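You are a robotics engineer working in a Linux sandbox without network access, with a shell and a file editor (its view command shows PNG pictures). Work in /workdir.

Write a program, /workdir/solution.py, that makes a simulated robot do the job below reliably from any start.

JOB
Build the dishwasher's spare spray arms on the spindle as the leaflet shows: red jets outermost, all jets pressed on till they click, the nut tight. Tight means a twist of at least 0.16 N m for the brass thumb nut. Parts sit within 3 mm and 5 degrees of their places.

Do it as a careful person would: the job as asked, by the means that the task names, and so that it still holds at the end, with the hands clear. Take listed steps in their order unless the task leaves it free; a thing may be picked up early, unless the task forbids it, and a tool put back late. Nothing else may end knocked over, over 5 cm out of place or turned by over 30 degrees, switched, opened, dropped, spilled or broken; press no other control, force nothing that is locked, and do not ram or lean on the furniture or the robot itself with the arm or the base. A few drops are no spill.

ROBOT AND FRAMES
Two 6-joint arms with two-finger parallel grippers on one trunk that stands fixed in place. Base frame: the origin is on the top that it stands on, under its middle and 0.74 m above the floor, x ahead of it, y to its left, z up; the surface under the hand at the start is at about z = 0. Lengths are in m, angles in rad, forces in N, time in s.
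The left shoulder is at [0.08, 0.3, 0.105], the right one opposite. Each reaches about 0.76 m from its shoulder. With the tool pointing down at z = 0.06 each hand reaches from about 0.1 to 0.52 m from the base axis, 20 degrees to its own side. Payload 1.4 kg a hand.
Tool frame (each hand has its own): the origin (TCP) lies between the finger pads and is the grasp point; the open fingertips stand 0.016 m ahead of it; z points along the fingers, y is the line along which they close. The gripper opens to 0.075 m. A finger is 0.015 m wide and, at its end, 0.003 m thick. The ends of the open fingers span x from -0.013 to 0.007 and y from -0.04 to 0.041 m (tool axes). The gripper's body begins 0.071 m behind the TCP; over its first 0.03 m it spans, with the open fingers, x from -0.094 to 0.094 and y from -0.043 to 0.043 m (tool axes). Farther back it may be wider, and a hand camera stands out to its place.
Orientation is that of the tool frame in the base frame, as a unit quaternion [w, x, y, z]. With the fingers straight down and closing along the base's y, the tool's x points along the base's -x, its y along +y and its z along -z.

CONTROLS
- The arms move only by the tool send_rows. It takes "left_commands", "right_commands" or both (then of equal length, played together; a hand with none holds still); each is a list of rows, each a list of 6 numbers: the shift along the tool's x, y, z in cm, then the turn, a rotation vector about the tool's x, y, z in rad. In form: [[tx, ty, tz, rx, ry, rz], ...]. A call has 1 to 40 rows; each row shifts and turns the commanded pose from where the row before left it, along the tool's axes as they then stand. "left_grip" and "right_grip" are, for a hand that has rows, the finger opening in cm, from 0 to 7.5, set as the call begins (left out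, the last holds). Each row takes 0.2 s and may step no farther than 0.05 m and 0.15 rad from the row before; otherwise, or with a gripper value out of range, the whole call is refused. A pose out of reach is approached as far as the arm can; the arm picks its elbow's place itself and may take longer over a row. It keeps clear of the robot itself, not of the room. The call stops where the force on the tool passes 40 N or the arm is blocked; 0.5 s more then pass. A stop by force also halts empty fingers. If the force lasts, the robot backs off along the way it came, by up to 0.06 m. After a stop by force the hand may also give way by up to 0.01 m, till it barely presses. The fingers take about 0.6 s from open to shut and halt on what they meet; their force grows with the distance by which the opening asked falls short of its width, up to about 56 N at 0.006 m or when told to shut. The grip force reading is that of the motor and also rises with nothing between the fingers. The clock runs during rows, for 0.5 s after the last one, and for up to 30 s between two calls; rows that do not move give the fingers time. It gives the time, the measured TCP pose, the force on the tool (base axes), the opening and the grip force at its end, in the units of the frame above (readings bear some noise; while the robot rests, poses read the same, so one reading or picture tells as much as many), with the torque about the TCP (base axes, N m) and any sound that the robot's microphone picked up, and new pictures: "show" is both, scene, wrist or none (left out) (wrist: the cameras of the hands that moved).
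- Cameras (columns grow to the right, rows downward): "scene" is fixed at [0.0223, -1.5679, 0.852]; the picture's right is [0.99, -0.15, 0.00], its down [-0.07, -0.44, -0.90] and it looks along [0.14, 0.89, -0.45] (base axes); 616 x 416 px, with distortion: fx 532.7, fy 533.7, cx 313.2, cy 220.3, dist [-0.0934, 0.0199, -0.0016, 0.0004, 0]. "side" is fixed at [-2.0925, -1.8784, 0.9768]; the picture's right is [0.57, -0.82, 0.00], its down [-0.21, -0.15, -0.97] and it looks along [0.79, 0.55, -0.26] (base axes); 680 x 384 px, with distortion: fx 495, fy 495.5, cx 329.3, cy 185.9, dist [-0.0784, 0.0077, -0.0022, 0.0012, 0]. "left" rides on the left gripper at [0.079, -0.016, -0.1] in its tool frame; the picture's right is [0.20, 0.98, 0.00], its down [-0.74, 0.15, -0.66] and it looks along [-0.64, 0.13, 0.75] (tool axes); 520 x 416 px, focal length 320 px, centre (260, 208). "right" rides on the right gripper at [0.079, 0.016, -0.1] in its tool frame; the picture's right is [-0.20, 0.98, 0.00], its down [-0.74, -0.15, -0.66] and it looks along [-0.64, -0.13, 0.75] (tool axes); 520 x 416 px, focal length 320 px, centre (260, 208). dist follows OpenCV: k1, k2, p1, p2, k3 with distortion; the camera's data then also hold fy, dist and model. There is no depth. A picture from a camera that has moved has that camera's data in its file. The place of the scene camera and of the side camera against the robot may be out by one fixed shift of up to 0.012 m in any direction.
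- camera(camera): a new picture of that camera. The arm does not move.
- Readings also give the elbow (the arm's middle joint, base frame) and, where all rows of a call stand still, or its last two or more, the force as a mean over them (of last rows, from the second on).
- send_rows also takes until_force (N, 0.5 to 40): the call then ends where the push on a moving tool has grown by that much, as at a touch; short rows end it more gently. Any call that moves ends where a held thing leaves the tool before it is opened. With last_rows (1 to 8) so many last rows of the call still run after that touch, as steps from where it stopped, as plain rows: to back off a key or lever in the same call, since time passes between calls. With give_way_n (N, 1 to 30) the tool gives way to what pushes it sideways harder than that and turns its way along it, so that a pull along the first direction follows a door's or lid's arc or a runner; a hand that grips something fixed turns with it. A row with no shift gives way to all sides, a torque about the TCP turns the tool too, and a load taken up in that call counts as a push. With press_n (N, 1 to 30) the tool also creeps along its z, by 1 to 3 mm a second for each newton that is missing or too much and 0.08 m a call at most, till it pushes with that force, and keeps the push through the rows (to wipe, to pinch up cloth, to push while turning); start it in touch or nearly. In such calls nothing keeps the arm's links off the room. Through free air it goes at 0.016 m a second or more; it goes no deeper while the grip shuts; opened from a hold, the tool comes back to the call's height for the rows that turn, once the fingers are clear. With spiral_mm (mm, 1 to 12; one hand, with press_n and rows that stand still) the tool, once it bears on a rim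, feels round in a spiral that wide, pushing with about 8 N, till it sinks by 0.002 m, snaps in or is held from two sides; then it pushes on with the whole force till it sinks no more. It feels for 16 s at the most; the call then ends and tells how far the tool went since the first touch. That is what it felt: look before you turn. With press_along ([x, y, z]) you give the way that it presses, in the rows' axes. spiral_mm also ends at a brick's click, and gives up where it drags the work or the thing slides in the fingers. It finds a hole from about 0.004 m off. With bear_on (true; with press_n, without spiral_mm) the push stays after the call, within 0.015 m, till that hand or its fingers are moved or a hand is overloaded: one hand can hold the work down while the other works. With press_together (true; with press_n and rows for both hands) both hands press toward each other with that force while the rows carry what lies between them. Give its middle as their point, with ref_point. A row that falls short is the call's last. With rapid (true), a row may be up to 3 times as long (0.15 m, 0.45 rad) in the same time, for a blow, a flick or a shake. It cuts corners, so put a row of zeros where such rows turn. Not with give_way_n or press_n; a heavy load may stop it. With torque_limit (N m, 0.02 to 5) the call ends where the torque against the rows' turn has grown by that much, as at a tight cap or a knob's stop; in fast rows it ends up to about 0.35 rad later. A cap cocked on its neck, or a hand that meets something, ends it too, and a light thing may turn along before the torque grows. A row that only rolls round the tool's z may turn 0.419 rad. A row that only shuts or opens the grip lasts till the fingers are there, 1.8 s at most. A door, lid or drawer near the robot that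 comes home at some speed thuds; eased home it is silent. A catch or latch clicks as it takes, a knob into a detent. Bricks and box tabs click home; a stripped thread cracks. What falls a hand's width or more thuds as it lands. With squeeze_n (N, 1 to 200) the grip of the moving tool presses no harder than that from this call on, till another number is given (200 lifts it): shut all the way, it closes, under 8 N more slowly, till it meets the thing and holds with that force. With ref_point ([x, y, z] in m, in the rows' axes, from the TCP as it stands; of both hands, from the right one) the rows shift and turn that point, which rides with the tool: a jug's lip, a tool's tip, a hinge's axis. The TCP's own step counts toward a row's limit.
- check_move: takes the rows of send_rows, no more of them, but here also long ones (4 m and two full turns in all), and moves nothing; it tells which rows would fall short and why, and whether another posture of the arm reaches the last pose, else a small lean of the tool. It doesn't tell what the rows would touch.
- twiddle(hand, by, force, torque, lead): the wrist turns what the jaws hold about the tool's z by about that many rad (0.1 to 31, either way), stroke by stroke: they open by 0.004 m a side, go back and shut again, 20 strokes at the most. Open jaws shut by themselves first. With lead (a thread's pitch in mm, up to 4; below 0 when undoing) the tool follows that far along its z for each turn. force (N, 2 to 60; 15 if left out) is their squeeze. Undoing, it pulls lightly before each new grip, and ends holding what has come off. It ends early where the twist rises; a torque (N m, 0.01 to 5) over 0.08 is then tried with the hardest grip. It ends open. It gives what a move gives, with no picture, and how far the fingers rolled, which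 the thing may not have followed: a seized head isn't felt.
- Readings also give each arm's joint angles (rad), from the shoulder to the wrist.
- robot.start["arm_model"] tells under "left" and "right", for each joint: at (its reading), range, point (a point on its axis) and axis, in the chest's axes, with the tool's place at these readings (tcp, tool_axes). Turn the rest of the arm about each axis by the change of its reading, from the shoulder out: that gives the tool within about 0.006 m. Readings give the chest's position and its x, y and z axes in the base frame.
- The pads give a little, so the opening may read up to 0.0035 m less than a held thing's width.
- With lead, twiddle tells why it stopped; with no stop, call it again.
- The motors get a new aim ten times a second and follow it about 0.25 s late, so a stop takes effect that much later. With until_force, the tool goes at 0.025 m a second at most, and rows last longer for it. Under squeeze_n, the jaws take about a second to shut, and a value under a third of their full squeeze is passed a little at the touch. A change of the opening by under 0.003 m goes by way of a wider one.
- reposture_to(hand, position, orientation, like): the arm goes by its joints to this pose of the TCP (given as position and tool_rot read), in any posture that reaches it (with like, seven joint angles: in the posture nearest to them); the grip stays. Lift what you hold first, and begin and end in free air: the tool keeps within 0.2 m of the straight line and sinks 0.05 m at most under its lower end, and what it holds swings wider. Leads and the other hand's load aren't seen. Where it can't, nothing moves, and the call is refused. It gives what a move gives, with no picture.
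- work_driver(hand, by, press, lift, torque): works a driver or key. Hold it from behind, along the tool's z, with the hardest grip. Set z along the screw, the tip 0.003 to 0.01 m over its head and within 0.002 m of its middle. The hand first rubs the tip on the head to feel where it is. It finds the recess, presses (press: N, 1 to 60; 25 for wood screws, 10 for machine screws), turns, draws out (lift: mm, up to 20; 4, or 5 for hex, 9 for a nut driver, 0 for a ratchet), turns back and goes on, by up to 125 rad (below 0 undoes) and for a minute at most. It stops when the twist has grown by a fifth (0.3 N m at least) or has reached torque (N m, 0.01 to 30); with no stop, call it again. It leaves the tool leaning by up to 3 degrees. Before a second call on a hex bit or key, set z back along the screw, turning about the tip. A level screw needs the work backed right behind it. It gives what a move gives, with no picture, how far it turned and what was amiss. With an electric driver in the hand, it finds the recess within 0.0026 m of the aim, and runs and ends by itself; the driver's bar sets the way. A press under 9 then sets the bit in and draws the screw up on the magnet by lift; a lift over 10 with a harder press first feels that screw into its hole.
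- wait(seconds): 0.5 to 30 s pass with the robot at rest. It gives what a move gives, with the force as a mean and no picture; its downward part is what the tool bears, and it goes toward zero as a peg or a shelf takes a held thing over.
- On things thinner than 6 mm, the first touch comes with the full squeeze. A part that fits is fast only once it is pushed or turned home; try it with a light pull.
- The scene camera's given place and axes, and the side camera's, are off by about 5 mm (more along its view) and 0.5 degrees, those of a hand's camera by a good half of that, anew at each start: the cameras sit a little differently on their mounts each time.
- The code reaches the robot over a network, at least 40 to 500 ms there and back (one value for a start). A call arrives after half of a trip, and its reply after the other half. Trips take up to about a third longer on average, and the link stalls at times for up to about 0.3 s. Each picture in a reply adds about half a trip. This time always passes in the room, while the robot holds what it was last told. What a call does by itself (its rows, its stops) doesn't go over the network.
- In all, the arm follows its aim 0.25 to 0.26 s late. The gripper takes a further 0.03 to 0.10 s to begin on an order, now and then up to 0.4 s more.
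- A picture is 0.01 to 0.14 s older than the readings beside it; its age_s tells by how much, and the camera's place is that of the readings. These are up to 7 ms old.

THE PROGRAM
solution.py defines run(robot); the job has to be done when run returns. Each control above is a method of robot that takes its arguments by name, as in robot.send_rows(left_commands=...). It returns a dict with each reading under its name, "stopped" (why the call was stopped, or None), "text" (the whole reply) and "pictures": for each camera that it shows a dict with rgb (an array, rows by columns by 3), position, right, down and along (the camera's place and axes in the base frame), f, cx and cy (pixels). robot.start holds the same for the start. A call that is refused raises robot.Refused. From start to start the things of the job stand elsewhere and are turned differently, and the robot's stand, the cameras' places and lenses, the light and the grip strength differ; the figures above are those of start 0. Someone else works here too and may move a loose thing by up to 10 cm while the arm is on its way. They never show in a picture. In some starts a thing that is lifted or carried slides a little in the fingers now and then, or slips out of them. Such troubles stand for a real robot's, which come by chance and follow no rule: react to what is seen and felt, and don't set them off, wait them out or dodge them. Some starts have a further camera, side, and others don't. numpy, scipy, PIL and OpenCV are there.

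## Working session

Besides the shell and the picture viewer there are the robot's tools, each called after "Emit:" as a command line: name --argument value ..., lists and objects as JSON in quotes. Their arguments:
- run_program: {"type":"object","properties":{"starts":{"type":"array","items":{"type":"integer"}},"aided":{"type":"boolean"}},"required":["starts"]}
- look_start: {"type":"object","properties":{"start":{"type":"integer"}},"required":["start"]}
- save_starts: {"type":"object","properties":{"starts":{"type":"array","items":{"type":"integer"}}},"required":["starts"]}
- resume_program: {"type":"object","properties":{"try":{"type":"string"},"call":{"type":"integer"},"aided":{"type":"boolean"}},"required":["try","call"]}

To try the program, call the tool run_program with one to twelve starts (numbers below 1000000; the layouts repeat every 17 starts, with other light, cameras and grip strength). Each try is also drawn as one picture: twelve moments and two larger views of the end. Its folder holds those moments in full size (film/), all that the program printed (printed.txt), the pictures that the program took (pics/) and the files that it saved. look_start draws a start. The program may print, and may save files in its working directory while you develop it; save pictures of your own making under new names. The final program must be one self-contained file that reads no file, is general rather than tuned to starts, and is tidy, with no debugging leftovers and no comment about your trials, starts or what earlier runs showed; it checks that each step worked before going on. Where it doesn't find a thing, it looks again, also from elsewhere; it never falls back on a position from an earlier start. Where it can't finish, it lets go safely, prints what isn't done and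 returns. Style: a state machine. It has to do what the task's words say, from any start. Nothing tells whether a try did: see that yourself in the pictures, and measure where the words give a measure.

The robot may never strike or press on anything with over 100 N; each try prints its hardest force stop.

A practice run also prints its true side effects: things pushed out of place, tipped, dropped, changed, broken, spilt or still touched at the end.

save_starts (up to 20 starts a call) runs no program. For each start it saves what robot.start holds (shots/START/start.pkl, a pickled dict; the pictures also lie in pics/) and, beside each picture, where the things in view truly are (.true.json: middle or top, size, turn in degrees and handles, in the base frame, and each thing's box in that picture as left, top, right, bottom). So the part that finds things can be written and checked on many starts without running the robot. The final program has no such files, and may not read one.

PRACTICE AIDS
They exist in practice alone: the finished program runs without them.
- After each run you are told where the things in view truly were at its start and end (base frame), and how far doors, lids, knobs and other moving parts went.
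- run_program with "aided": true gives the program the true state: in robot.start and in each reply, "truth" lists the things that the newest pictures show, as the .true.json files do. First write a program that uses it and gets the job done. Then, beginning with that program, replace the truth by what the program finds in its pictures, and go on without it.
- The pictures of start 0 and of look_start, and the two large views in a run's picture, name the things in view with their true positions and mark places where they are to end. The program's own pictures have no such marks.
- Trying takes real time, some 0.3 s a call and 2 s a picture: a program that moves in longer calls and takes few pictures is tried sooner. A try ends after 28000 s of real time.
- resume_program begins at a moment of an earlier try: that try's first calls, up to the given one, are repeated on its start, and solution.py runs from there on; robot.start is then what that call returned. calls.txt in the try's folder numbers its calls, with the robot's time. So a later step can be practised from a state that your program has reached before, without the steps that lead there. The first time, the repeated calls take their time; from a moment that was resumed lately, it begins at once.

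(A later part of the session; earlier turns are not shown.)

Emit:
run_program --starts '[33,51,55,59]' --aided true

```text
start 33: the program ran to its end; ended at 1735 s after 586 calls; force stops 0; side effects: none; picture: runs/034_start33/film.png
truly, at the start (base frame, m): slide ring middle [0.455, 0.02, 0.008], turned -131.0 degrees; wide wash arm middle [0.161, 0.242, 0.013], turned 97.0 degrees; spacer bush middle [0.337, -0.216, 0.011], turned -140.0 degrees; thin rinse arm middle [0.183, -0.151, 0.01], turned -87.0 degrees; brass thumb nut middle [0.284, -0.035, 0.011], turned 156.0 degrees; wash jet middle [0.419, 0.23, 0.011], turned -150.0 degrees; wash jet middle [0.442, 0.079, 0.011], turned 38.0 degrees; wash jet middle [0.278, 0.103, 0.011], turned 6.0 degrees; drive jet middle [0.434, -0.042, 0.011], turned 73.0 degrees; rinse jet middle [0.478, -0.166, 0.011], turned 170.0 degrees; rinse jet middle [0.307, -0.11, 0.011], turned 103.0 degrees; rinse jet middle [0.387, -0.051, 0.011], turned 19.0 degrees; rack tag middle [0.474, 0.453, 0.02], turned -90.0 degrees; push pin middle [0.409, 0.485, 0.024], turned -90.0 degrees; rack tag middle [0.474, 0.495, 0.02], turned -90.0 degrees; top rail middle [0.369, 0.543, 0.009], turned 0.0 degrees
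truly, at the end (base frame, m): slide ring middle [0.36, 0.165, 0.02], turned -45.0 degrees; wide wash arm middle [0.161, 0.242, 0.013], turned 97.0 degrees; spacer bush middle [0.239, -0.079, 0.011], turned -7.0 degrees; thin rinse arm middle [0.183, -0.151, 0.01], turned -87.0 degrees; brass thumb nut middle [0.266, -0.234, 0.011], turned 118.0 degrees; wash jet middle [0.419, 0.23, 0.011], turned -150.0 degrees; wash jet middle [0.442, 0.079, 0.011], turned 38.0 degrees; wash jet middle [0.272, 0.099, 0.011], turned -154.0 degrees; wash jet middle [0.237, 0.276, 0.011], turned 150.0 degrees; drive jet middle [0.281, 0.191, 0.011], turned -130.0 degrees; drive jet middle [0.34, -0.183, 0.011], turned 140.0 degrees; rinse jet middle [0.478, -0.166, 0.011], turned 170.0 degrees; face gasket middle [0.179, -0.575, 0.014], turned -90.0 degrees; spray face middle [0.269, -0.57, 0.008], turned -90.0 degrees; rubber bumper middle [0.369, -0.575, 0.016], turned -90.0 degrees; top rail middle [0.369, 0.543, 0.009], turned 0.0 degrees
14, 0.015], 'yaw': 38.0, 'tilt': 180, 'foot_top_z': [0.003, 0.018]}
yellow rinse jet believed yaw 180 {'name': 'rinse jet', 'centre': [0.234, 0.142, 0.01], 'size': [0.014, 0.014, 0.015], 'yaw': 90.0, 'tilt': 90, 'foot_top_z': [0.0, 0.019]}
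yellow rinse jet believed yaw 180 {'name': 'rinse jet', 'centre': [0.236, 0.142, 0.011], 'size': [0.014, 0.014, 0.015], 'yaw': 135.0, 'tilt': 0, 'foot_top_z': [0.003, 0.018]}
brass thumb nut believed yaw 315 {'name': 'brass thumb nut', 'centre': [0.263, -0.032, 0.019], 'size': [0.032, 0.032, 0.015], 'yaw': -136.0, 'tilt': 90, 'foot_top_z': [-0.003, 0.041]}
brass thumb nut believed yaw 105 {'name': 'brass thumb nut', 'centre': [0.267, -0.238, 0.011], 'size': [0.032, 0.032, 0.015], 'yaw': 45.0, 'tilt': 180, 'foot_top_z': [0.003, 0.018]}
brass thumb nut believed yaw 315 {'name': 'brass thumb nut', 'centre': [0.264, -0.029, 0.019], 'size': [0.032, 0.032, 0.015], 'yaw': 45.0, 'tilt': 90, 'foot_top_z': [-0.001, 0.039]}
brass thumb nut believed yaw 105 {'name': 'brass thumb nut', 'centre': [0.266, -0.234, 0.011], 'size': [0.032, 0.032, 0.015], 'yaw': 118.0, 'tilt': 0, 'foot_top_z': [0.003, 0.018]}
spacer bush believed yaw 315 {'name': 'spacer bush', 'centre': [0.258, -0.036, 0.016], 'size': [0.026, 0.026, 0.016], 'yaw': -135.0, 'tilt': 90, 'foot_top_z': [-0.002, 0.034]}
spacer bush believed yaw 225 {'name': 'spacer bush', 'centre': [0.239, -0.079, 0.011], 'size': [0.026, 0.026, 0.016], 'yaw': -7.0, 'tilt': 0, 'foot_top_z': [0.003, 0.019]}
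red drive jet believed yaw 315 {'name': 'drive jet', 'centre': [0.279, -0.02, 0.011], 'size': [0.018, 0.018, 0.015], 'yaw': -68.0, 'tilt': 180, 'foot_top_z': [0.003, 0.018]}
red drive jet believed yaw 315 {'name': 'drive jet', 'centre': [0.292, -0.027, 0.012], 'size': [0.018, 0.018, 0.015], 'yaw': 45.0, 'tilt': 90, 'foot_top_z': [0.0, 0.024]}
red drive jet believed yaw 105 {'name': 'drive jet', 'centre': [0.34, -0.183, 0.011], 'size': [0.018, 0.018, 0.015], 'yaw': 140.0, 'tilt': 0, 'foot_top_z': [0.003, 0.018]}
slide ring believed yaw 150 {'name': 'slide ring', 'centre': [0.239, 0.016, 0.008], 'size': [0.034, 0.034, 0.009], 'yaw': -162.0, 'tilt': 0, 'foot_top_z': [0.003, 0.012]}
slide ring believed yaw 225 {'name': 'slide ring', 'centre': [0.36, 0.165, 0.02], 'size': [0.034, 0.034, 0.009], 'yaw': -45.0, 'tilt': 90, 'foot_top_z': [-0.004, 0.044]}
not done: slide ring, wide wash arm, blue wash jet, red drive jet, spacer bush, thin rinse arm, yellow rinse jet, brass thumb nut, tightening the nut

start 51: the program ran to its end; ended at 1056 s after 347 calls; force stops 0; side effects: none; picture: runs/034_start51/film.png
truly, at the start (base frame, m): slide ring middle [0.399, 0.206, 0.008], turned -128.0 degrees; wide wash arm middle [0.215, 0.001, 0.016], turned 159.0 degrees; spacer bush middle [0.489, -0.436, 0.008], turned 86.0 degrees; thin rinse arm middle [0.17, -0.227, 0.013], turned -94.0 degrees; brass thumb nut middle [0.356, -0.238, 0.011], turned 13.0 degrees; wash jet middle [0.301, 0.184, 0.011], turned 164.0 degrees; wash jet middle [0.439, 0.008, 0.011], turned -169.0 degrees; wash jet middle [0.406, 0.092, 0.011], turned -116.0 degrees; wash jet middle [0.426, -0.176, 0.011], turned 172.0 degrees; drive jet middle [0.472, 0.143, 0.011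], turned 143.0 degrees; drive jet middle [0.421, -0.125, 0.011], turned -151.0 degrees; rinse jet middle [0.299, -0.452, 0.011], turned 18.0 degrees; rinse jet middle [0.331, -0.417, 0.011], turned 180.0 degrees; rinse jet middle [0.282, -0.39, 0.011], turned -10.0 degrees; rack tag middle [0.424, 0.303, 0.02], turned -90.0 degrees; push pin middle [0.359, 0.335, 0.024], turned -90.0 degrees
truly, at the end (base frame, m): 
blue wash jet believed yaw 180 {'name': 'wash jet', 'centre': [0.212, 0.122, 0.012], 'size': [0.018, 0.018, 0.015], 'yaw': -90.0, 'tilt': 90, 'foot_top_z': [0.001, 0.024]}
blue wash jet believed yaw 210 {'name': 'wash jet', 'centre': [0.266, 0.072, 0.011], 'size': [0.018, 0.018, 0.015], 'yaw': -52.0, 'tilt': 180, 'foot_top_z': [0.003, 0.018]}
blue wash jet believed yaw 180 {'name': 'wash jet', 'centre': [0.213, 0.12, 0.012], 'size': [0.018, 0.018, 0.015], 'yaw': 90.0, 'tilt': 90, 'foot_top_z': [0.001, 0.023]}
blue wash jet believed yaw 195 {'name': 'wash jet', 'centre': [0.215, 0.071, 0.011], 'size': [0.018, 0.018, 0.015], 'yaw': 180.0, 'tilt': 0, 'foot_top_z': [0.003, 0.018]}
yellow rinse jet believed yaw 165 {'name': 'rinse jet', 'centre': [0.188, 0.143, 0.01], 'size': [0.014, 0.014, 0.015], 'yaw': -105.0, 'tilt': 90, 'foot_top_z': [0.001, 0.019]}
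yellow rinse jet believed yaw 225 None
brass thumb nut believed yaw 195 None
spacer bush believed yaw 105 None
red drive jet believed yaw 165 None
slide ring believed yaw 165 None
not done: slide ring, wide wash arm, blue wash jet, red drive jet, spacer bush, thin rinse arm, yellow rinse jet, brass thumb nut, tightening the nut

start 55: the program ran to its end; ended at 1726 s after 568 calls; force stops 0; side effects: none; picture: runs/034_start55/film.png
truly, at the start (base frame, m): slide ring middle [0.331, 0.377, 0.008], turned -8.0 degrees; wide wash arm middle [0.257, 0.211, 0.016], turned -89.0 degrees; spacer bush middle [0.281, -0.046, 0.011], turned -75.0 degrees; thin rinse arm middle [0.209, -0.202, 0.013], turned -179.0 degrees; brass thumb nut middle [0.424, -0.134, 0.011], turned -92.0 degrees; wash jet middle [0.376, 0.096, 0.011], turned 116.0 degrees; wash jet middle [0.346, -0.011, 0.011], turned -49.0 degrees; wash jet middle [0.304, 0.03, 0.011], turned 176.0 degrees; wash jet middle [0.415, 0.367, 0.011], turned 32.0 degrees; drive jet middle [0.417, 0.229, 0.011], turned -61.0 degrees; drive jet middle [0.448, -0.061, 0.011], turned 9.0 degrees; rinse jet middle [0.491, 0.052, 0.011], turned -12.0 degrees; rinse jet middle [0.336, -0.26, 0.011], turned 174.0 degrees; rinse jet middle [0.364, 0.146, 0.011], turned 63.0 degrees; rinse jet middle [0.38, -0.075, 0.011], turned 167.0 degrees; rack tag middle [0.474, 0.453, 0.02], turned -90.0 degrees
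truly, at the end (base frame, m): slide ring middle [0.235, -0.031, 0.008], turned -15.0 degrees; wide wash arm middle [0.257, 0.211, 0.016], turned -89.0 degrees; spacer bush middle [0.416, -0.189, 0.011], turned -14.0 degrees; thin rinse arm middle [0.209, -0.202, 0.013], turned -179.0 degrees; brass thumb nut middle [0.308, -0.132, 0.011], turned 132.0 degrees; wash jet middle [0.376, 0.096, 0.011], turned 116.0 degrees; wash jet middle [0.346, -0.011, 0.011], turned -49.0 degrees; wash jet middle [0.235, -0.106, 0.011], turned 150.0 degrees; wash jet middle [0.415, 0.367, 0.011], turned 32.0 degrees; drive jet middle [0.417, 0.229, 0.011], turned -61.0 degrees; drive jet middle [0.29, -0.053, 0.012], turned 57.0 degrees; rinse jet middle [0.491, 0.052, 0.011], turned -12.0 degrees; rinse jet middle [0.336, -0.26, 0.011], turned 174.0 degrees; rinse jet middle [0.364, 0.146, 0.011], turned 63.0 degrees; rinse jet middle [0.237, -0.282, 0.011], turned -94.0 degrees; push pin middle [0.259, 0.485, 0.024], turned -90.0 degrees
015], 'yaw': -80.0, 'tilt': 180, 'foot_top_z': [0.003, 0.018]}
yellow rinse jet believed yaw 120 {'name': 'rinse jet', 'centre': [0.239, -0.282, 0.01], 'size': [0.014, 0.014, 0.015], 'yaw': -149.0, 'tilt': 90, 'foot_top_z': [0.0, 0.019]}
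yellow rinse jet believed yaw 120 {'name': 'rinse jet', 'centre': [0.237, -0.282, 0.011], 'size': [0.014, 0.014, 0.015], 'yaw': -94.0, 'tilt': 0, 'foot_top_z': [0.003, 0.018]}
brass thumb nut believed yaw 120 {'name': 'brass thumb nut', 'centre': [0.416, -0.183, 0.019], 'size': [0.032, 0.032, 0.015], 'yaw': 30.0, 'tilt': 90, 'foot_top_z': [0.002, 0.036]}
brass thumb nut believed yaw 105 {'name': 'brass thumb nut', 'centre': [0.415, -0.183, 0.011], 'size': [0.032, 0.032, 0.015], 'yaw': -70.0, 'tilt': 180, 'foot_top_z': [0.003, 0.018]}
brass thumb nut believed yaw 120 {'name': 'brass thumb nut', 'centre': [0.412, -0.182, 0.019], 'size': [0.032, 0.032, 0.015], 'yaw': -150.0, 'tilt': 90, 'foot_top_z': [-0.004, 0.042]}
brass thumb nut believed yaw 0 {'name': 'brass thumb nut', 'centre': [0.308, -0.132, 0.011], 'size': [0.032, 0.032, 0.015], 'yaw': 132.0, 'tilt': 0, 'foot_top_z': [0.003, 0.018]}
spacer bush believed yaw 105 {'name': 'spacer bush', 'centre': [0.415, -0.183, 0.016], 'size': [0.026, 0.026, 0.016], 'yaw': -165.0, 'tilt': 90, 'foot_top_z': [-0.002, 0.034]}
spacer bush believed yaw 105 {'name': 'spacer bush', 'centre': [0.416, -0.189, 0.011], 'size': [0.026, 0.026, 0.016], 'yaw': -14.0, 'tilt': 0, 'foot_top_z': [0.003, 0.019]}
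red drive jet believed yaw 150 {'name': 'drive jet', 'centre': [0.29, -0.057, 0.012], 'size': [0.018, 0.018, 0.015], 'yaw': 60.0, 'tilt': 90, 'foot_top_z': [0.001, 0.023]}
red drive jet believed yaw 255 {'name': 'drive jet', 'centre': [0.316, 0.147, 0.011], 'size': [0.018, 0.018, 0.015], 'yaw': -117.0, 'tilt': 180, 'foot_top_z': [0.003, 0.018]}
red drive jet believed yaw 330 {'name': 'drive jet', 'centre': [0.29, -0.053, 0.012], 'size': [0.018, 0.018, 0.015], 'yaw': 57.0, 'tilt': 90, 'foot_top_z': [0.002, 0.022]}
slide ring believed yaw 45 {'name': 'slide ring', 'centre': [0.232, 0.005, 0.019], 'size': [0.034, 0.034, 0.009], 'yaw': -45.0, 'tilt': 90, 'foot_top_z': [-0.001, 0.04]}
slide ring believed yaw 330 {'name': 'slide ring', 'centre': [0.235, -0.031, 0.008], 'size': [0.034, 0.034, 0.009], 'yaw': -15.0, 'tilt': 0, 'foot_top_z': [0.003, 0.012]}
not done: slide ring, wide wash arm, blue wash jet, red drive jet, spacer bush, thin rinse arm, yellow rinse jet, brass thumb nut, tightening the nut

start 59: the program ran to its end; ended at 1730 s after 584 calls; force stops 0; side effects: none; picture: runs/034_start59/film.png
truly, at the start (base frame, m): slide ring middle [0.502, -0.012, 0.008], turned -77.0 degrees; wide wash arm middle [0.185, 0.0, 0.015], turned -66.0 degrees; spacer bush middle [0.359, -0.258, 0.011], turned -64.0 degrees; thin rinse arm middle [0.252, -0.365, 0.013], turned 91.0 degrees; brass thumb nut middle [0.401, -0.336, 0.011], turned -117.0 degrees; wash jet middle [0.454, -0.209, 0.011], turned 125.0 degrees; wash jet middle [0.434, -0.259, 0.011], turned 98.0 degrees; wash jet middle [0.468, -0.158, 0.011], turned 98.0 degrees; wash jet middle [0.301, -0.153, 0.011], turned -157.0 degrees; drive jet middle [0.382, -0.008, 0.011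], turned -132.0 degrees; drive jet middle [0.501, 0.084, 0.011], turned 171.0 degrees; rinse jet middle [0.369, -0.401, 0.011], turned 105.0 degrees; rinse jet middle [0.207, -0.414, 0.009], turned 126.0 degrees; rinse jet middle [0.457, -0.044, 0.011], turned 67.0 degrees; rinse jet middle [0.354, -0.503, 0.011], turned 41.0 degrees; push pin middle [0.409, 0.285, 0.024], turned -90.0 degrees
truly, at the end (base frame, m): slide ring middle [0.495, -0.112, 0.008], turned -30.0 degrees; wide wash arm middle [0.185, 0.0, 0.015], turned -66.0 degrees; spacer bush middle [0.172, 0.106, 0.008], turned 34.0 degrees; thin rinse arm middle [0.252, -0.365, 0.013], turned 91.0 degrees; brass thumb nut middle [0.211, 0.108, 0.01], turned -97.0 degrees; wash jet middle [0.454, -0.209, 0.011], turned 125.0 degrees; wash jet middle [0.434, -0.259, 0.011], turned 98.0 degrees; wash jet middle [0.468, -0.158, 0.011], turned 98.0 degrees; wash jet middle [0.247, 0.035, 0.012], turned 167.0 degrees; drive jet middle [0.312, 0.021, 0.011], turned 75.0 degrees; drive jet middle [0.501, 0.084, 0.011], turned 171.0 degrees; rinse jet middle [0.369, -0.401, 0.011], turned 105.0 degrees; rinse jet middle [0.207, -0.414, 0.009], turned 126.0 degrees; rinse jet middle [0.342, 0.095, 0.011], turned -92.0 degrees; rinse jet middle [0.354, -0.503, 0.011], turned 41.0 degrees; push pin middle [0.259, 0.285, 0.024], turned -90.0 degrees
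'centre': [0.241, 0.145, 0.011], 'size': [0.018, 0.018, 0.015], 'yaw': 31.0, 'tilt': 0, 'foot_top_z': [0.003, 0.018]}
blue wash jet believed yaw 210 {'name': 'wash jet', 'centre': [0.264, 0.045, 0.012], 'size': [0.018, 0.018, 0.015], 'yaw': 117.0, 'tilt': 90, 'foot_top_z': [-0.001, 0.025]}
yellow rinse jet believed yaw 210 {'name': 'rinse jet', 'centre': [0.262, 0.044, 0.027], 'size': [0.014, 0.014, 0.015], 'yaw': 121.0, 'tilt': 90, 'foot_top_z': [0.019, 0.035]}
yellow rinse jet believed yaw 135 {'name': 'rinse jet', 'centre': [0.241, 0.144, 0.011], 'size': [0.014, 0.014, 0.015], 'yaw': 60.0, 'tilt': 180, 'foot_top_z': [0.003, 0.018]}
yellow rinse jet believed yaw 210 {'name': 'rinse jet', 'centre': [0.259, 0.041, 0.027], 'size': [0.014, 0.014, 0.015], 'yaw': 122.0, 'tilt': 90, 'foot_top_z': [0.019, 0.035]}
yellow rinse jet believed yaw 345 {'name': 'rinse jet', 'centre': [0.342, 0.095, 0.011], 'size': [0.014, 0.014, 0.015], 'yaw': -92.0, 'tilt': 0, 'foot_top_z': [0.003, 0.018]}
brass thumb nut believed yaw 120 {'name': 'brass thumb nut', 'centre': [0.26, 0.066, 0.011], 'size': [0.032, 0.032, 0.015], 'yaw': -168.0, 'tilt': 0, 'foot_top_z': [0.003, 0.018]}
brass thumb nut believed yaw 210 {'name': 'brass thumb nut', 'centre': [0.235, 0.123, 0.019], 'size': [0.032, 0.032, 0.015], 'yaw': -60.0, 'tilt': 90, 'foot_top_z': [-0.004, 0.042]}
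brass thumb nut believed yaw 105 {'name': 'brass thumb nut', 'centre': [0.316, 0.017, 0.011], 'size': [0.032, 0.032, 0.015], 'yaw': 150.0, 'tilt': 180, 'foot_top_z': [0.003, 0.018]}
brass thumb nut believed yaw 210 {'name': 'brass thumb nut', 'centre': [0.236, 0.119, 0.019], 'size': [0.032, 0.032, 0.015], 'yaw': -60.0, 'tilt': 90, 'foot_top_z': [-0.003, 0.041]}
spacer bush believed yaw 210 None
red drive jet believed yaw 45 {'name': 'drive jet', 'centre': [0.353, 0.034, 0.011], 'size': [0.018, 0.018, 0.015], 'yaw': 120.0, 'tilt': 180, 'foot_top_z': [0.003, 0.018]}
red drive jet believed yaw 45 {'name': 'drive jet', 'centre': [0.366, 0.046, 0.012], 'size': [0.018, 0.018, 0.015], 'yaw': 134.0, 'tilt': 90, 'foot_top_z': [0.001, 0.023]}
red drive jet believed yaw 270 {'name': 'drive jet', 'centre': [0.312, 0.021, 0.011], 'size': [0.018, 0.018, 0.015], 'yaw': 75.0, 'tilt': 0, 'foot_top_z': [0.003, 0.018]}
the fingers didn't get the upturned slide ring
slide ring believed yaw 210 None
not done: slide ring, wide wash arm, blue wash jet, red drive jet, spacer bush, thin rinse arm, yellow rinse jet, brass thumb nut, tightening the nut
```

```bash
cd /workdir; for r in 33 51 55 59; do echo == $r; grep -E "plan|VIEW|!!!|STOP" runs/034_start$r/log.txt | sed -E "s/'name'.*'centre'//; s/'size.*'yaw'/yaw/; s/, 'foot.*//" | awk '!/VIEW/ || (n++%2)' | cut -c1-130; done | head -150
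```

```text
== 33
   plan upturned blue wash jet left 0.6727032975408521 0.8 -0.62 [263.2  94.8   3. ]
VIEW #106 blue wash jet believed yaw 210 {: [0.274, 0.1, 0.011], yaw: 97.0, 'tilt': 180
   plan upturned blue wash jet left 0.6756686772739482 0.8 -0.62 [263.2  94.8   3. ]
VIEW #133 blue wash jet believed yaw 210 {: [0.262, 0.093, 0.012], yaw: 119.0, 'tilt': 90
   plan blue wash jet on its side right 0.3493479656348155 0.8 -0.62 [ 263.2 -155.2    3. ]
VIEW #158 blue wash jet believed yaw 90 {: [0.264, -0.158, 0.011], yaw: 27.0, 'tilt': 0
   plan upturned blue wash jet left 0.6421982729443466 0.8 -0.62 [263.2  94.8   3. ]
VIEW #184 blue wash jet believed yaw 210 {: [0.272, 0.099, 0.011], yaw: -154.0, 'tilt': 180
   plan upturned yellow rinse jet left 1.2964827987472023 0.8 -0.62 [238.2 144.8   3. ]
VIEW #210 yellow rinse jet believed yaw 180 {: [0.234, 0.138, 0.01], yaw: 97.0, 'tilt': 90
   plan yellow rinse jet on its side left 0.7781544675202113 0.8 -0.62 [238.2 144.8   3. ]
VIEW #237 yellow rinse jet believed yaw 180 {: [0.237, 0.143, 0.011], yaw: 38.0, 'tilt': 180
   plan upturned yellow rinse jet left 0.9226763464360241 0.8 -0.62 [238.2 144.8   3. ]
VIEW #263 yellow rinse jet believed yaw 180 {: [0.234, 0.142, 0.01], yaw: 90.0, 'tilt': 90
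   plan yellow rinse jet on its side left 0.7898900536445153 0.8 -0.62 [238.2 144.8   3. ]
VIEW #290 yellow rinse jet believed yaw 180 {: [0.236, 0.142, 0.011], yaw: 135.0, 'tilt': 0
   plan upturned brass thumb nut right 0.6804122545666759 0.8 -0.62 [263.2 -30.2   3. ]
VIEW #314 brass thumb nut believed yaw 315 {: [0.263, -0.032, 0.019], yaw: -136.0, 'tilt': 90
   plan brass thumb nut on its side right 0.39201871697669444 0.8 -0.62 [ 263.2 -230.2    3. ]
VIEW #341 brass thumb nut believed yaw 105 {: [0.267, -0.238, 0.011], yaw: 45.0, 'tilt': 180
   plan upturned brass thumb nut right 0.7521170721829117 0.8 -0.62 [263.2 -30.2   3. ]
VIEW #364 brass thumb nut believed yaw 315 {: [0.264, -0.029, 0.019], yaw: 45.0, 'tilt': 90
   plan brass thumb nut on its side right 0.38865144523673445 0.8 -0.62 [ 263.2 -230.2    3. ]
VIEW #389 brass thumb nut believed yaw 105 {: [0.266, -0.234, 0.011], yaw: 118.0, 'tilt': 0
   plan upturned spacer bush right 0.8091714982676517 0.8 -0.62 [263.2 -30.2   3. ]
VIEW #415 spacer bush believed yaw 315 {: [0.258, -0.036, 0.016], yaw: -135.0, 'tilt': 90
   plan spacer bush on its side left 0.4516501712949141 0.8 -0.62 [238.2 -80.2   3. ]
VIEW #445 spacer bush believed yaw 225 {: [0.239, -0.079, 0.011], yaw: -7.0, 'tilt': 0
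   plan upturned red drive jet right 0.6600989337472142 0.8 -0.62 [288.2 -30.2   3. ]
VIEW #474 red drive jet believed yaw 315 {: [0.279, -0.02, 0.011], yaw: -68.0, 'tilt': 180
   plan upturned red drive jet right 0.6589902909484581 0.8 -0.62 [288.2 -30.2   3. ]
VIEW #498 red drive jet believed yaw 315 {: [0.292, -0.027, 0.012], yaw: 45.0, 'tilt': 90
   plan red drive jet on its side right 0.42471561240583544 0.8 -0.62 [ 338.2 -180.2    3. ]
VIEW #525 red drive jet believed yaw 105 {: [0.34, -0.183, 0.011], yaw: 140.0, 'tilt': 0
   plan upturned slide ring left 8.571668687310746 0.3 0.3 [238.2  19.8   3. ]
VIEW #555 slide ring believed yaw 150 {: [0.239, 0.016, 0.008], yaw: -162.0, 'tilt': 0
   plan upturned slide ring left 0.8728780679327104 0.8 -0.62 [363.2 169.8   3. ]
VIEW #584 slide ring believed yaw 225 {: [0.36, 0.165, 0.02], yaw: -45.0, 'tilt': 90
!!! not done: slide ring, wide wash arm, blue wash jet, red drive jet, spacer bush, thin rinse arm, yellow rinse jet, brass thumb 
== 51
   plan upturned blue wash jet left 0.6583946905029512 0.8 -0.62 [215.  119.5   3. ]
VIEW #106 blue wash jet believed yaw 180 {: [0.212, 0.122, 0.012], yaw: -90.0, 'tilt': 90
   plan blue wash jet on its side left 0.3840548803449796 0.8 -0.62 [265.   69.5   3. ]
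VIEW #135 blue wash jet believed yaw 210 {: [0.266, 0.072, 0.011], yaw: -52.0, 'tilt': 180
   plan upturned blue wash jet left 0.6794439312414738 0.8 -0.62 [215.  119.5   3. ]
VIEW #159 blue wash jet believed yaw 180 {: [0.213, 0.12, 0.012], yaw: 90.0, 'tilt': 90
   plan blue wash jet on its side left 0.45670386186920897 0.8 -0.62 [215.   69.5   3. ]
VIEW #183 blue wash jet believed yaw 195 {: [0.215, 0.071, 0.011], yaw: 180.0, 'tilt': 0
   plan upturned yellow rinse jet left 0.9736286126970399 0.8 -0.62 [190.  144.5   3. ]
VIEW #210 yellow rinse jet believed yaw 165 {: [0.188, 0.143, 0.01], yaw: -105.0, 'tilt': 90
   plan yellow rinse jet on its side left 0.7016709110963182 0.8 -0.62 [265.   44.5   3. ]
VIEW #235 yellow rinse jet believed yaw 225 None
   plan upturned brass thumb nut left 0.759175327003417 0.8 -0.62 [240.  169.5   3. ]
VIEW #263 brass thumb nut believed yaw 195 None
   plan upturned spacer bush right 8.388639689769752 0.8 -0.62 [240.  -80.5   3. ]
VIEW #288 spacer bush believed yaw 105 None
   plan upturned red drive jet left 1.135142609543119 0.8 -0.62 [190.  144.5   3. ]
VIEW #317 red drive jet believed yaw 165 None
   plan upturned slide ring left 1.0095282405768677 0.8 -0.62 [190.  144.5   3. ]
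VIEW #344 slide ring believed yaw 165 None
!!! not done: slide ring, wide wash arm, blue wash jet, red drive jet, spacer bush, thin rinse arm, yellow rinse jet, brass thumb 
== 55
   plan upturned blue wash jet right 0.6418790814065167 0.8 -0.62 [237.6  -5.4   3. ]
VIEW #104 blue wash jet believed yaw 315 {: [0.239, -0.002, 0.012], yaw: -133.0, 'tilt': 90
   plan blue wash jet on its side right 0.390511911750989 0.8 -0.62 [ 237.6 -105.4    3. ]
VIEW #133 blue wash jet believed yaw 315 {: [0.235, -0.104, 0.011], yaw: 177.0, 'tilt': 180
   plan upturned blue wash jet right 0.6179523767478672 0.8 -0.62 [237.6  -5.4   3. ]
VIEW #158 blue wash jet believed yaw 315 {: [0.238, -0.007, 0.012], yaw: -135.0, 'tilt': 90
   plan blue wash jet on its side right 0.4093030507902887 0.8 -0.62 [ 237.6 -105.4    3. ]
VIEW #181 blue wash jet believed yaw 315 {: [0.235, -0.106, 0.011], yaw: 150.0, 'tilt': 0
   plan upturned yellow rinse jet right 0.6079340214736766 0.8 -0.62 [ 237.6 -280.4    3. ]
VIEW #202 yellow rinse jet believed yaw 120 {: [0.233, -0.283, 0.01], yaw: -146.0, 'tilt': 90
   plan yellow rinse jet on its side right 0.4230300040978403 0.8 -0.62 [ 237.6 -280.4    3. ]
VIEW #230 yellow rinse jet believed yaw 120 {: [0.235, -0.28, 0.011], yaw: -80.0, 'tilt': 180
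   plan upturned yellow rinse jet right 0.669230866876781 0.8 -0.62 [ 237.6 -280.4    3. ]
VIEW #260 yellow rinse jet believed yaw 120 {: [0.239, -0.282, 0.01], yaw: -149.0, 'tilt': 90
   plan yellow rinse jet on its side right 0.4195249481270482 0.8 -0.62 [ 237.6 -280.4    3. ]
VIEW #287 yellow rinse jet believed yaw 120 {: [0.237, -0.282, 0.011], yaw: -94.0, 'tilt': 0
   plan upturned brass thumb nut right 0.6039236159116109 0.8 -0.62 [ 412.6 -180.4    3. ]
VIEW #315 brass thumb nut believed yaw 120 {: [0.416, -0.183, 0.019], yaw: 30.0, 'tilt': 90
   plan brass thumb nut on its side right 0.6582507876501635 0.8 -0.62 [ 412.6 -180.4    3. ]
VIEW #344 brass thumb nut believed yaw 105 {: [0.415, -0.183, 0.011], yaw: -70.0, 'tilt': 180
   plan upturned brass thumb nut right 0.5992571287531798 0.8 -0.62 [ 412.6 -180.4    3. ]
VIEW #365 brass thumb nut believed yaw 120 {: [0.412, -0.182, 0.019], yaw: -150.0, 'tilt': 90
   plan brass thumb nut on its side right 0.8351779505650204 -0.55 0.85 [ 312.6 -130.4    3. ]
VIEW #388 brass thumb nut believed yaw 0 {: [0.308, -0.132, 0.011], yaw: 132.0, 'tilt': 0
   plan upturned spacer bush right 0.6695517327240732 0.8 -0.62 [ 412.6 -180.4    3. ]
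VIEW #410 spacer bush believed yaw 105 {: [0.415, -0.183, 0.016], yaw: -165.0, 'tilt': 90
   plan spacer bush on its side right 0.38921705834264886 0.8 -0.62 [ 412.6 -180.4    3. ]
VIEW #434 spacer bush believed yaw 105 {: [0.416, -0.189, 0.011], yaw: -14.0, 'tilt': 0
   plan upturned red drive jet right 0.8042797973481943 0.8 -0.62 [287.6 -55.4   3. ]
VIEW #458 red drive jet believed yaw 150 {: [0.29, -0.057, 0.012], yaw: 60.0, 'tilt': 90
   plan red drive jet on its side left 0.3359338463845315 0.8 -0.62 [312.6 144.6   3. ]
VIEW #487 red drive jet believed yaw 255 {: [0.316, 0.147, 0.011], yaw: -117.0, 'tilt': 180
   plan upturned red drive jet right 0.8001778210221704 0.8 -0.62 [287.6 -55.4   3. ]
VIEW #515 red drive jet believed yaw 330 {: [0.29, -0.053, 0.012], yaw: 57.0, 'tilt': 90
   plan upturned slide ring left 0.9223374629946981 0.8 -0.62 [237.6  -5.4   3. ]
VIEW #543 slide ring believed yaw 45 {: [0.232, 0.005, 0.019], yaw: -45.0, 'tilt': 90
   plan slide ring on its side right 0.2264380305209232 0.8 -0.62 [237.6 -30.4   3. ]
VIEW #566 slide ring believed yaw 330 {: [0.235, -0.031, 0.008], yaw: -15.0, 'tilt': 0
!!! not done: slide ring, wide wash arm, blue wash jet, red drive jet, spacer bush, thin rinse arm, yellow rinse jet, brass thumb 
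== 59
   plan upturned blue wash jet left 0.6757291875005338 0.8 -0.62 [265.3  45.6   3. ]
VIEW #109 blue wash jet believed yaw 210 {: [0.276, 0.051, 0.011], yaw: 37.0, 'tilt': 180
   plan upturned blue wash jet left 0.6072338127742557 0.8 -0.62 [265.3  45.6   3. ]
VIEW #138 blue wash jet believed yaw 210 {: [0.264, 0.043, 0.012], yaw: 120.0, 'tilt': 90
   plan blue wash jet on its side right 0.3859698437473748 0.8 -0.62 [240.3 145.6   3. ]
VIEW #162 blue wash jet believed yaw 135 {: [0.241, 0.145, 0.011], yaw: 31.0, 'tilt': 0
   plan upturned blue wash jet left 0.8266111500552437 0.8 -0.62 [265.3  45.6   3. ]
VIEW #192 blue wash jet believed yaw 210 {: [0.264, 0.045, 0.012], yaw: 117.0, 'tilt': 90
   plan upturned yellow rinse jet left 0.6636738578391526 0.8 -0.62 [265.3  45.6   3. ]
VIEW #227 yellow rinse jet believed yaw 210 {: [0.262, 0.044, 0.027], yaw: 121.0, 'tilt': 90
   plan yellow rinse jet on its side right 0.3083970941142778 0.8 -0.62 [240.3 145.6   3. ]
VIEW #254 yellow rinse jet believed yaw 135 {: [0.241, 0.144, 0.011], yaw: 60.0, 'tilt': 180
   plan upturned yellow rinse jet left 0.8142724423983785 0.8 -0.62 [265.3  45.6   3. ]
VIEW #285 yellow rinse jet believed yaw 210 {: [0.259, 0.041, 0.027], yaw: 122.0, 'tilt': 90
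   plan yellow rinse jet on its side right 0.4461133101620986 0.8 -0.62 [340.3  95.6   3. ]
VIEW #319 yellow rinse jet believed yaw 345 {: [0.342, 0.095, 0.011], yaw: -92.0, 'tilt': 0
   plan upturned brass thumb nut right 8.41118738206131 0.8 -0.62 [265.3  45.6   3. ]
VIEW #352 brass thumb nut believed yaw 120 {: [0.26, 0.066, 0.011], yaw: -168.0, 'tilt': 0
   plan upturned brass thumb nut left 1.415516254503577 0.8 -0.62 [240.3 120.6   3. ]
VIEW #383 brass thumb nut believed yaw 210 {: [0.235, 0.123, 0.019], yaw: -60.0, 'tilt': 90
   plan brass thumb nut on its side right 0.6044139219274753 0.8 -0.62 [315.3  20.6   3. ]
VIEW #412 brass thumb nut believed yaw 105 {: [0.316, 0.017, 0.011], yaw: 150.0, 'tilt': 180
   plan upturned brass thumb nut left 0.9822367227538437 0.8 -0.62 [240.3 120.6   3. ]
VIEW #436 brass thumb nut believed yaw 210 {: [0.236, 0.119, 0.019], yaw: -60.0, 'tilt': 90
   plan upturned spacer bush left 1.6795491087215102 0.8 -0.62 [240.3 120.6   3. ]
VIEW #467 spacer bush believed yaw 210 None
   plan upturned red drive jet left 0.6696030426942333 0.8 -0.62 [365.3  45.6   3. ]
VIEW #499 red drive jet believed yaw 45 {: [0.353, 0.034, 0.011], yaw: 120.0, 'tilt': 180
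   plan upturned red drive jet left 0.6856478342068444 0.8 -0.62 [365.3  45.6   3. ]
VIEW #531 red drive jet believed yaw 45 {: [0.366, 0.046, 0.012], yaw: 134.0, 'tilt': 90
   plan red drive jet on its side left 0.935376171428888 -0.55 0.85 [315.3  20.6   3. ]
VIEW #560 red drive jet believed yaw 270 {: [0.312, 0.021, 0.011], yaw: 75.0, 'tilt': 0
   plan upturned slide ring left 1.4392270718308426 0.8 -0.62 [265.3 -29.4   3. ]
!!! the fingers didn't get the upturned slide ring
VIEW #582 slide ring believed yaw 210 None
!!! not done: slide ring, wide wash arm, blue wash jet, red drive jet, spacer bush, thin rinse arm, yellow rinse jet, brass thumb 
```

View /workdir/runs/034_start51/film.png

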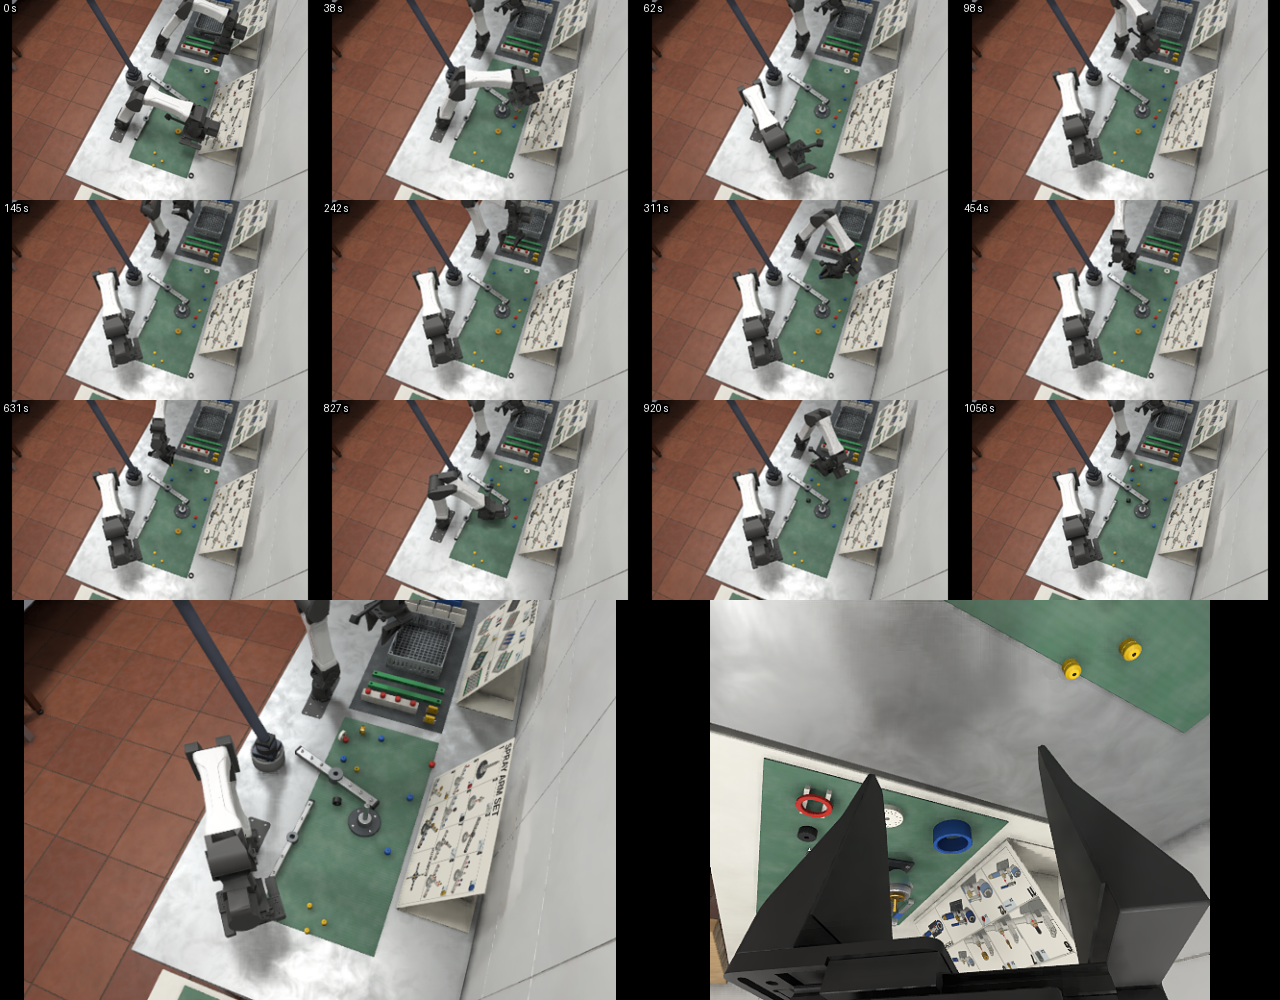

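```bash
cd /workdir && wc -l src/* && cat mk.sh && cat src/a_base.py
```

```text
   125 src/a_base.py
   288 src/b_hand.py
    66 src/c_parts.py
   263 src/d_vision.py
   371 src/e_bench.py
   459 src/f_plan.py
   599 src/g_job.py
  2171 total
#!/bin/sh
# ./mk.sh final | dev [resume.pkl]
cd /workdir
if [ "$1" = final ]; then cat src/*.py > solution.py; else cat src/*.py dev/rec.py > solution.py; [ -n "$2" ] && sed -i "s|^RESUME=None|RESUME='/workdir/$2'|" solution.py; fi
python3 -m py_compile solution.py && wc -l solution.py
"""Builds the dishwasher's spray arm set on its spindle.

The hands first survey the bench with their cameras. That gives a map of the parts and,
from the same pictures, the errors of the arms' readings. A state machine (class Job) then
takes the parts in the leaflet's order: it plans a grasp, looks again, picks, fits, and
checks the fit. Lengths are in m and angles in rad, in the base frame unless noted.
"""
from collections import Counter
from contextlib import suppress
from copy import copy
from dataclasses import dataclass, field, replace
from itertools import combinations, permutations, product

import cv2
import numpy as np
from scipy.spatial.transform import Rotation

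cv2.setNumThreads(1)


# ---------------------------------------------------------------------------- geometry

UP = np.array([0.0, 0.0, 1.0])
LEAST_ELBOW_BEND = 0.5       # with a straighter elbow the arm strays from its rows


def wrap(angle, period=2 * np.pi):
    return (angle + period / 2) % period - period / 2


def unit(vectors):
    return vectors / np.maximum(np.linalg.norm(vectors, axis=-1, keepdims=True), 1e-12)


def level(angle):
    """Horizontal unit vectors at these angles from the base's x."""
    angle = np.asarray(angle, float)
    return np.stack([np.cos(angle), np.sin(angle), np.zeros_like(angle)], -1)


def rotation(vector):
    return Rotation.from_rotvec(vector).as_matrix()


def rotation_vector(matrix):
    return Rotation.from_matrix(matrix).as_rotvec()


def tool_axes(heading, tilt):
    """Fingers down and tilted toward `heading`, closing along a level line across it."""
    heading, tilt = np.broadcast_arrays(heading, tilt)
    across = level(heading + np.pi / 2)
    along = np.sin(tilt)[..., None] * level(heading) - np.cos(tilt)[..., None] * UP
    return np.stack([np.cross(across, along), across, along], -1)


def heading_of(axes):
    return np.arctan2(-axes[..., 0, 1], axes[..., 1, 1])


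def polyline(corners, spacing):
    """Points along straight lines through the corners, without the first corner."""
    corners = np.asarray(corners, float)
    pieces = []
    for a, b in zip(corners[:-1], corners[1:]):
        count = max(1, int(np.ceil(np.linalg.norm((b - a) / spacing))))
        pieces.append(np.linspace(a, b, count + 1)[1:])
    return np.concatenate(pieces)


class Chain:
    """Kinematics of one arm as its readings give them, for many postures at once."""

    def __init__(self, model, chest):
        self.used = [i for i, (low, high) in enumerate(model["range"]) if high > low]
        self.home = np.array(model["at"])[self.used]
        self.low, self.high = np.array(model["range"])[self.used].T
        self.low[2] = LEAST_ELBOW_BEND
        self.points = np.array(model["point"])[self.used] + chest
        self.axes = unit(np.array(model["axis"], float)[self.used])
        self.crosses = np.cross(np.eye(3), self.axes[:, None])
        self.tcp = np.array(model["tcp"]) + chest
        self.tool = Rotation.from_matrix(np.array(model["tool_axes"]).T).as_matrix()
        self.shoulder = self.points[0]

    def forward(self, joints, jacobian=False):
        turn, shift = np.eye(3), np.zeros(3)
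        axes, points = [], []
        for i, (point, cross) in enumerate(zip(self.points, self.crosses)):
            angle = (joints[..., i] - self.home[i])[..., None, None]
            pivot = turn @ point + shift
            turn = turn @ (np.eye(3) + np.sin(angle) * cross + (1 - np.cos(angle)) * (cross @ cross))
            shift = pivot - turn @ point
            axes.append(turn @ self.axes[i])
            points.append(turn @ point + shift)
        position = turn @ self.tcp + shift
        if not jacobian:
            return position, turn @ self.tool
        axes, points = np.stack(axes, -2), np.stack(points, -2)
        columns = np.concatenate([np.cross(axes, position[..., None, :] - points), axes], -1)
        return position, turn @ self.tool, columns.swapaxes(-1, -2)

    def inverse(self, position, axes, seed=None):
        """Joint angles for these poses, and whether each pose was reached."""
        if seed is None:
            away = position - self.shoulder
            azimuth = np.arctan2(away[..., 1], away[..., 0])
            seed = np.broadcast_to(self.home, azimuth.shape + (6,)).copy()
            seed[..., 0] += np.sign(self.axes[0, 2]) * azimuth
            seed[..., 5] += np.sign(self.axes[5, 2]) * wrap(heading_of(axes) - azimuth)
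        joints = np.broadcast_to(seed, position.shape[:-1] + (6,)).copy()
        weight = np.array([1, 1, 1, 0.3, 0.3, 0.3])
        for _ in range(25):
            now, now_axes, columns = self.forward(joints, True)
            twist = 0.5 * np.cross(now_axes, axes, axis=-2).sum(-1)
            miss = np.concatenate([position - now, twist], -1) * weight
            size = np.linalg.norm(miss, axis=-1)
            if size.max() < 1e-5:
                break
            columns = columns * weight[:, None]
            rows = columns.swapaxes(-1, -2)
            step = (rows @ np.linalg.solve(columns @ rows + 1e-5 * np.eye(6), miss[..., None]))[..., 0]
            joints += step * 0.4 / np.maximum(np.abs(step).max(-1, keepdims=True), 0.4)
            joints = np.clip(joints, self.low - 0.2, self.high + 0.2)
        return joints, size < 3e-4
```

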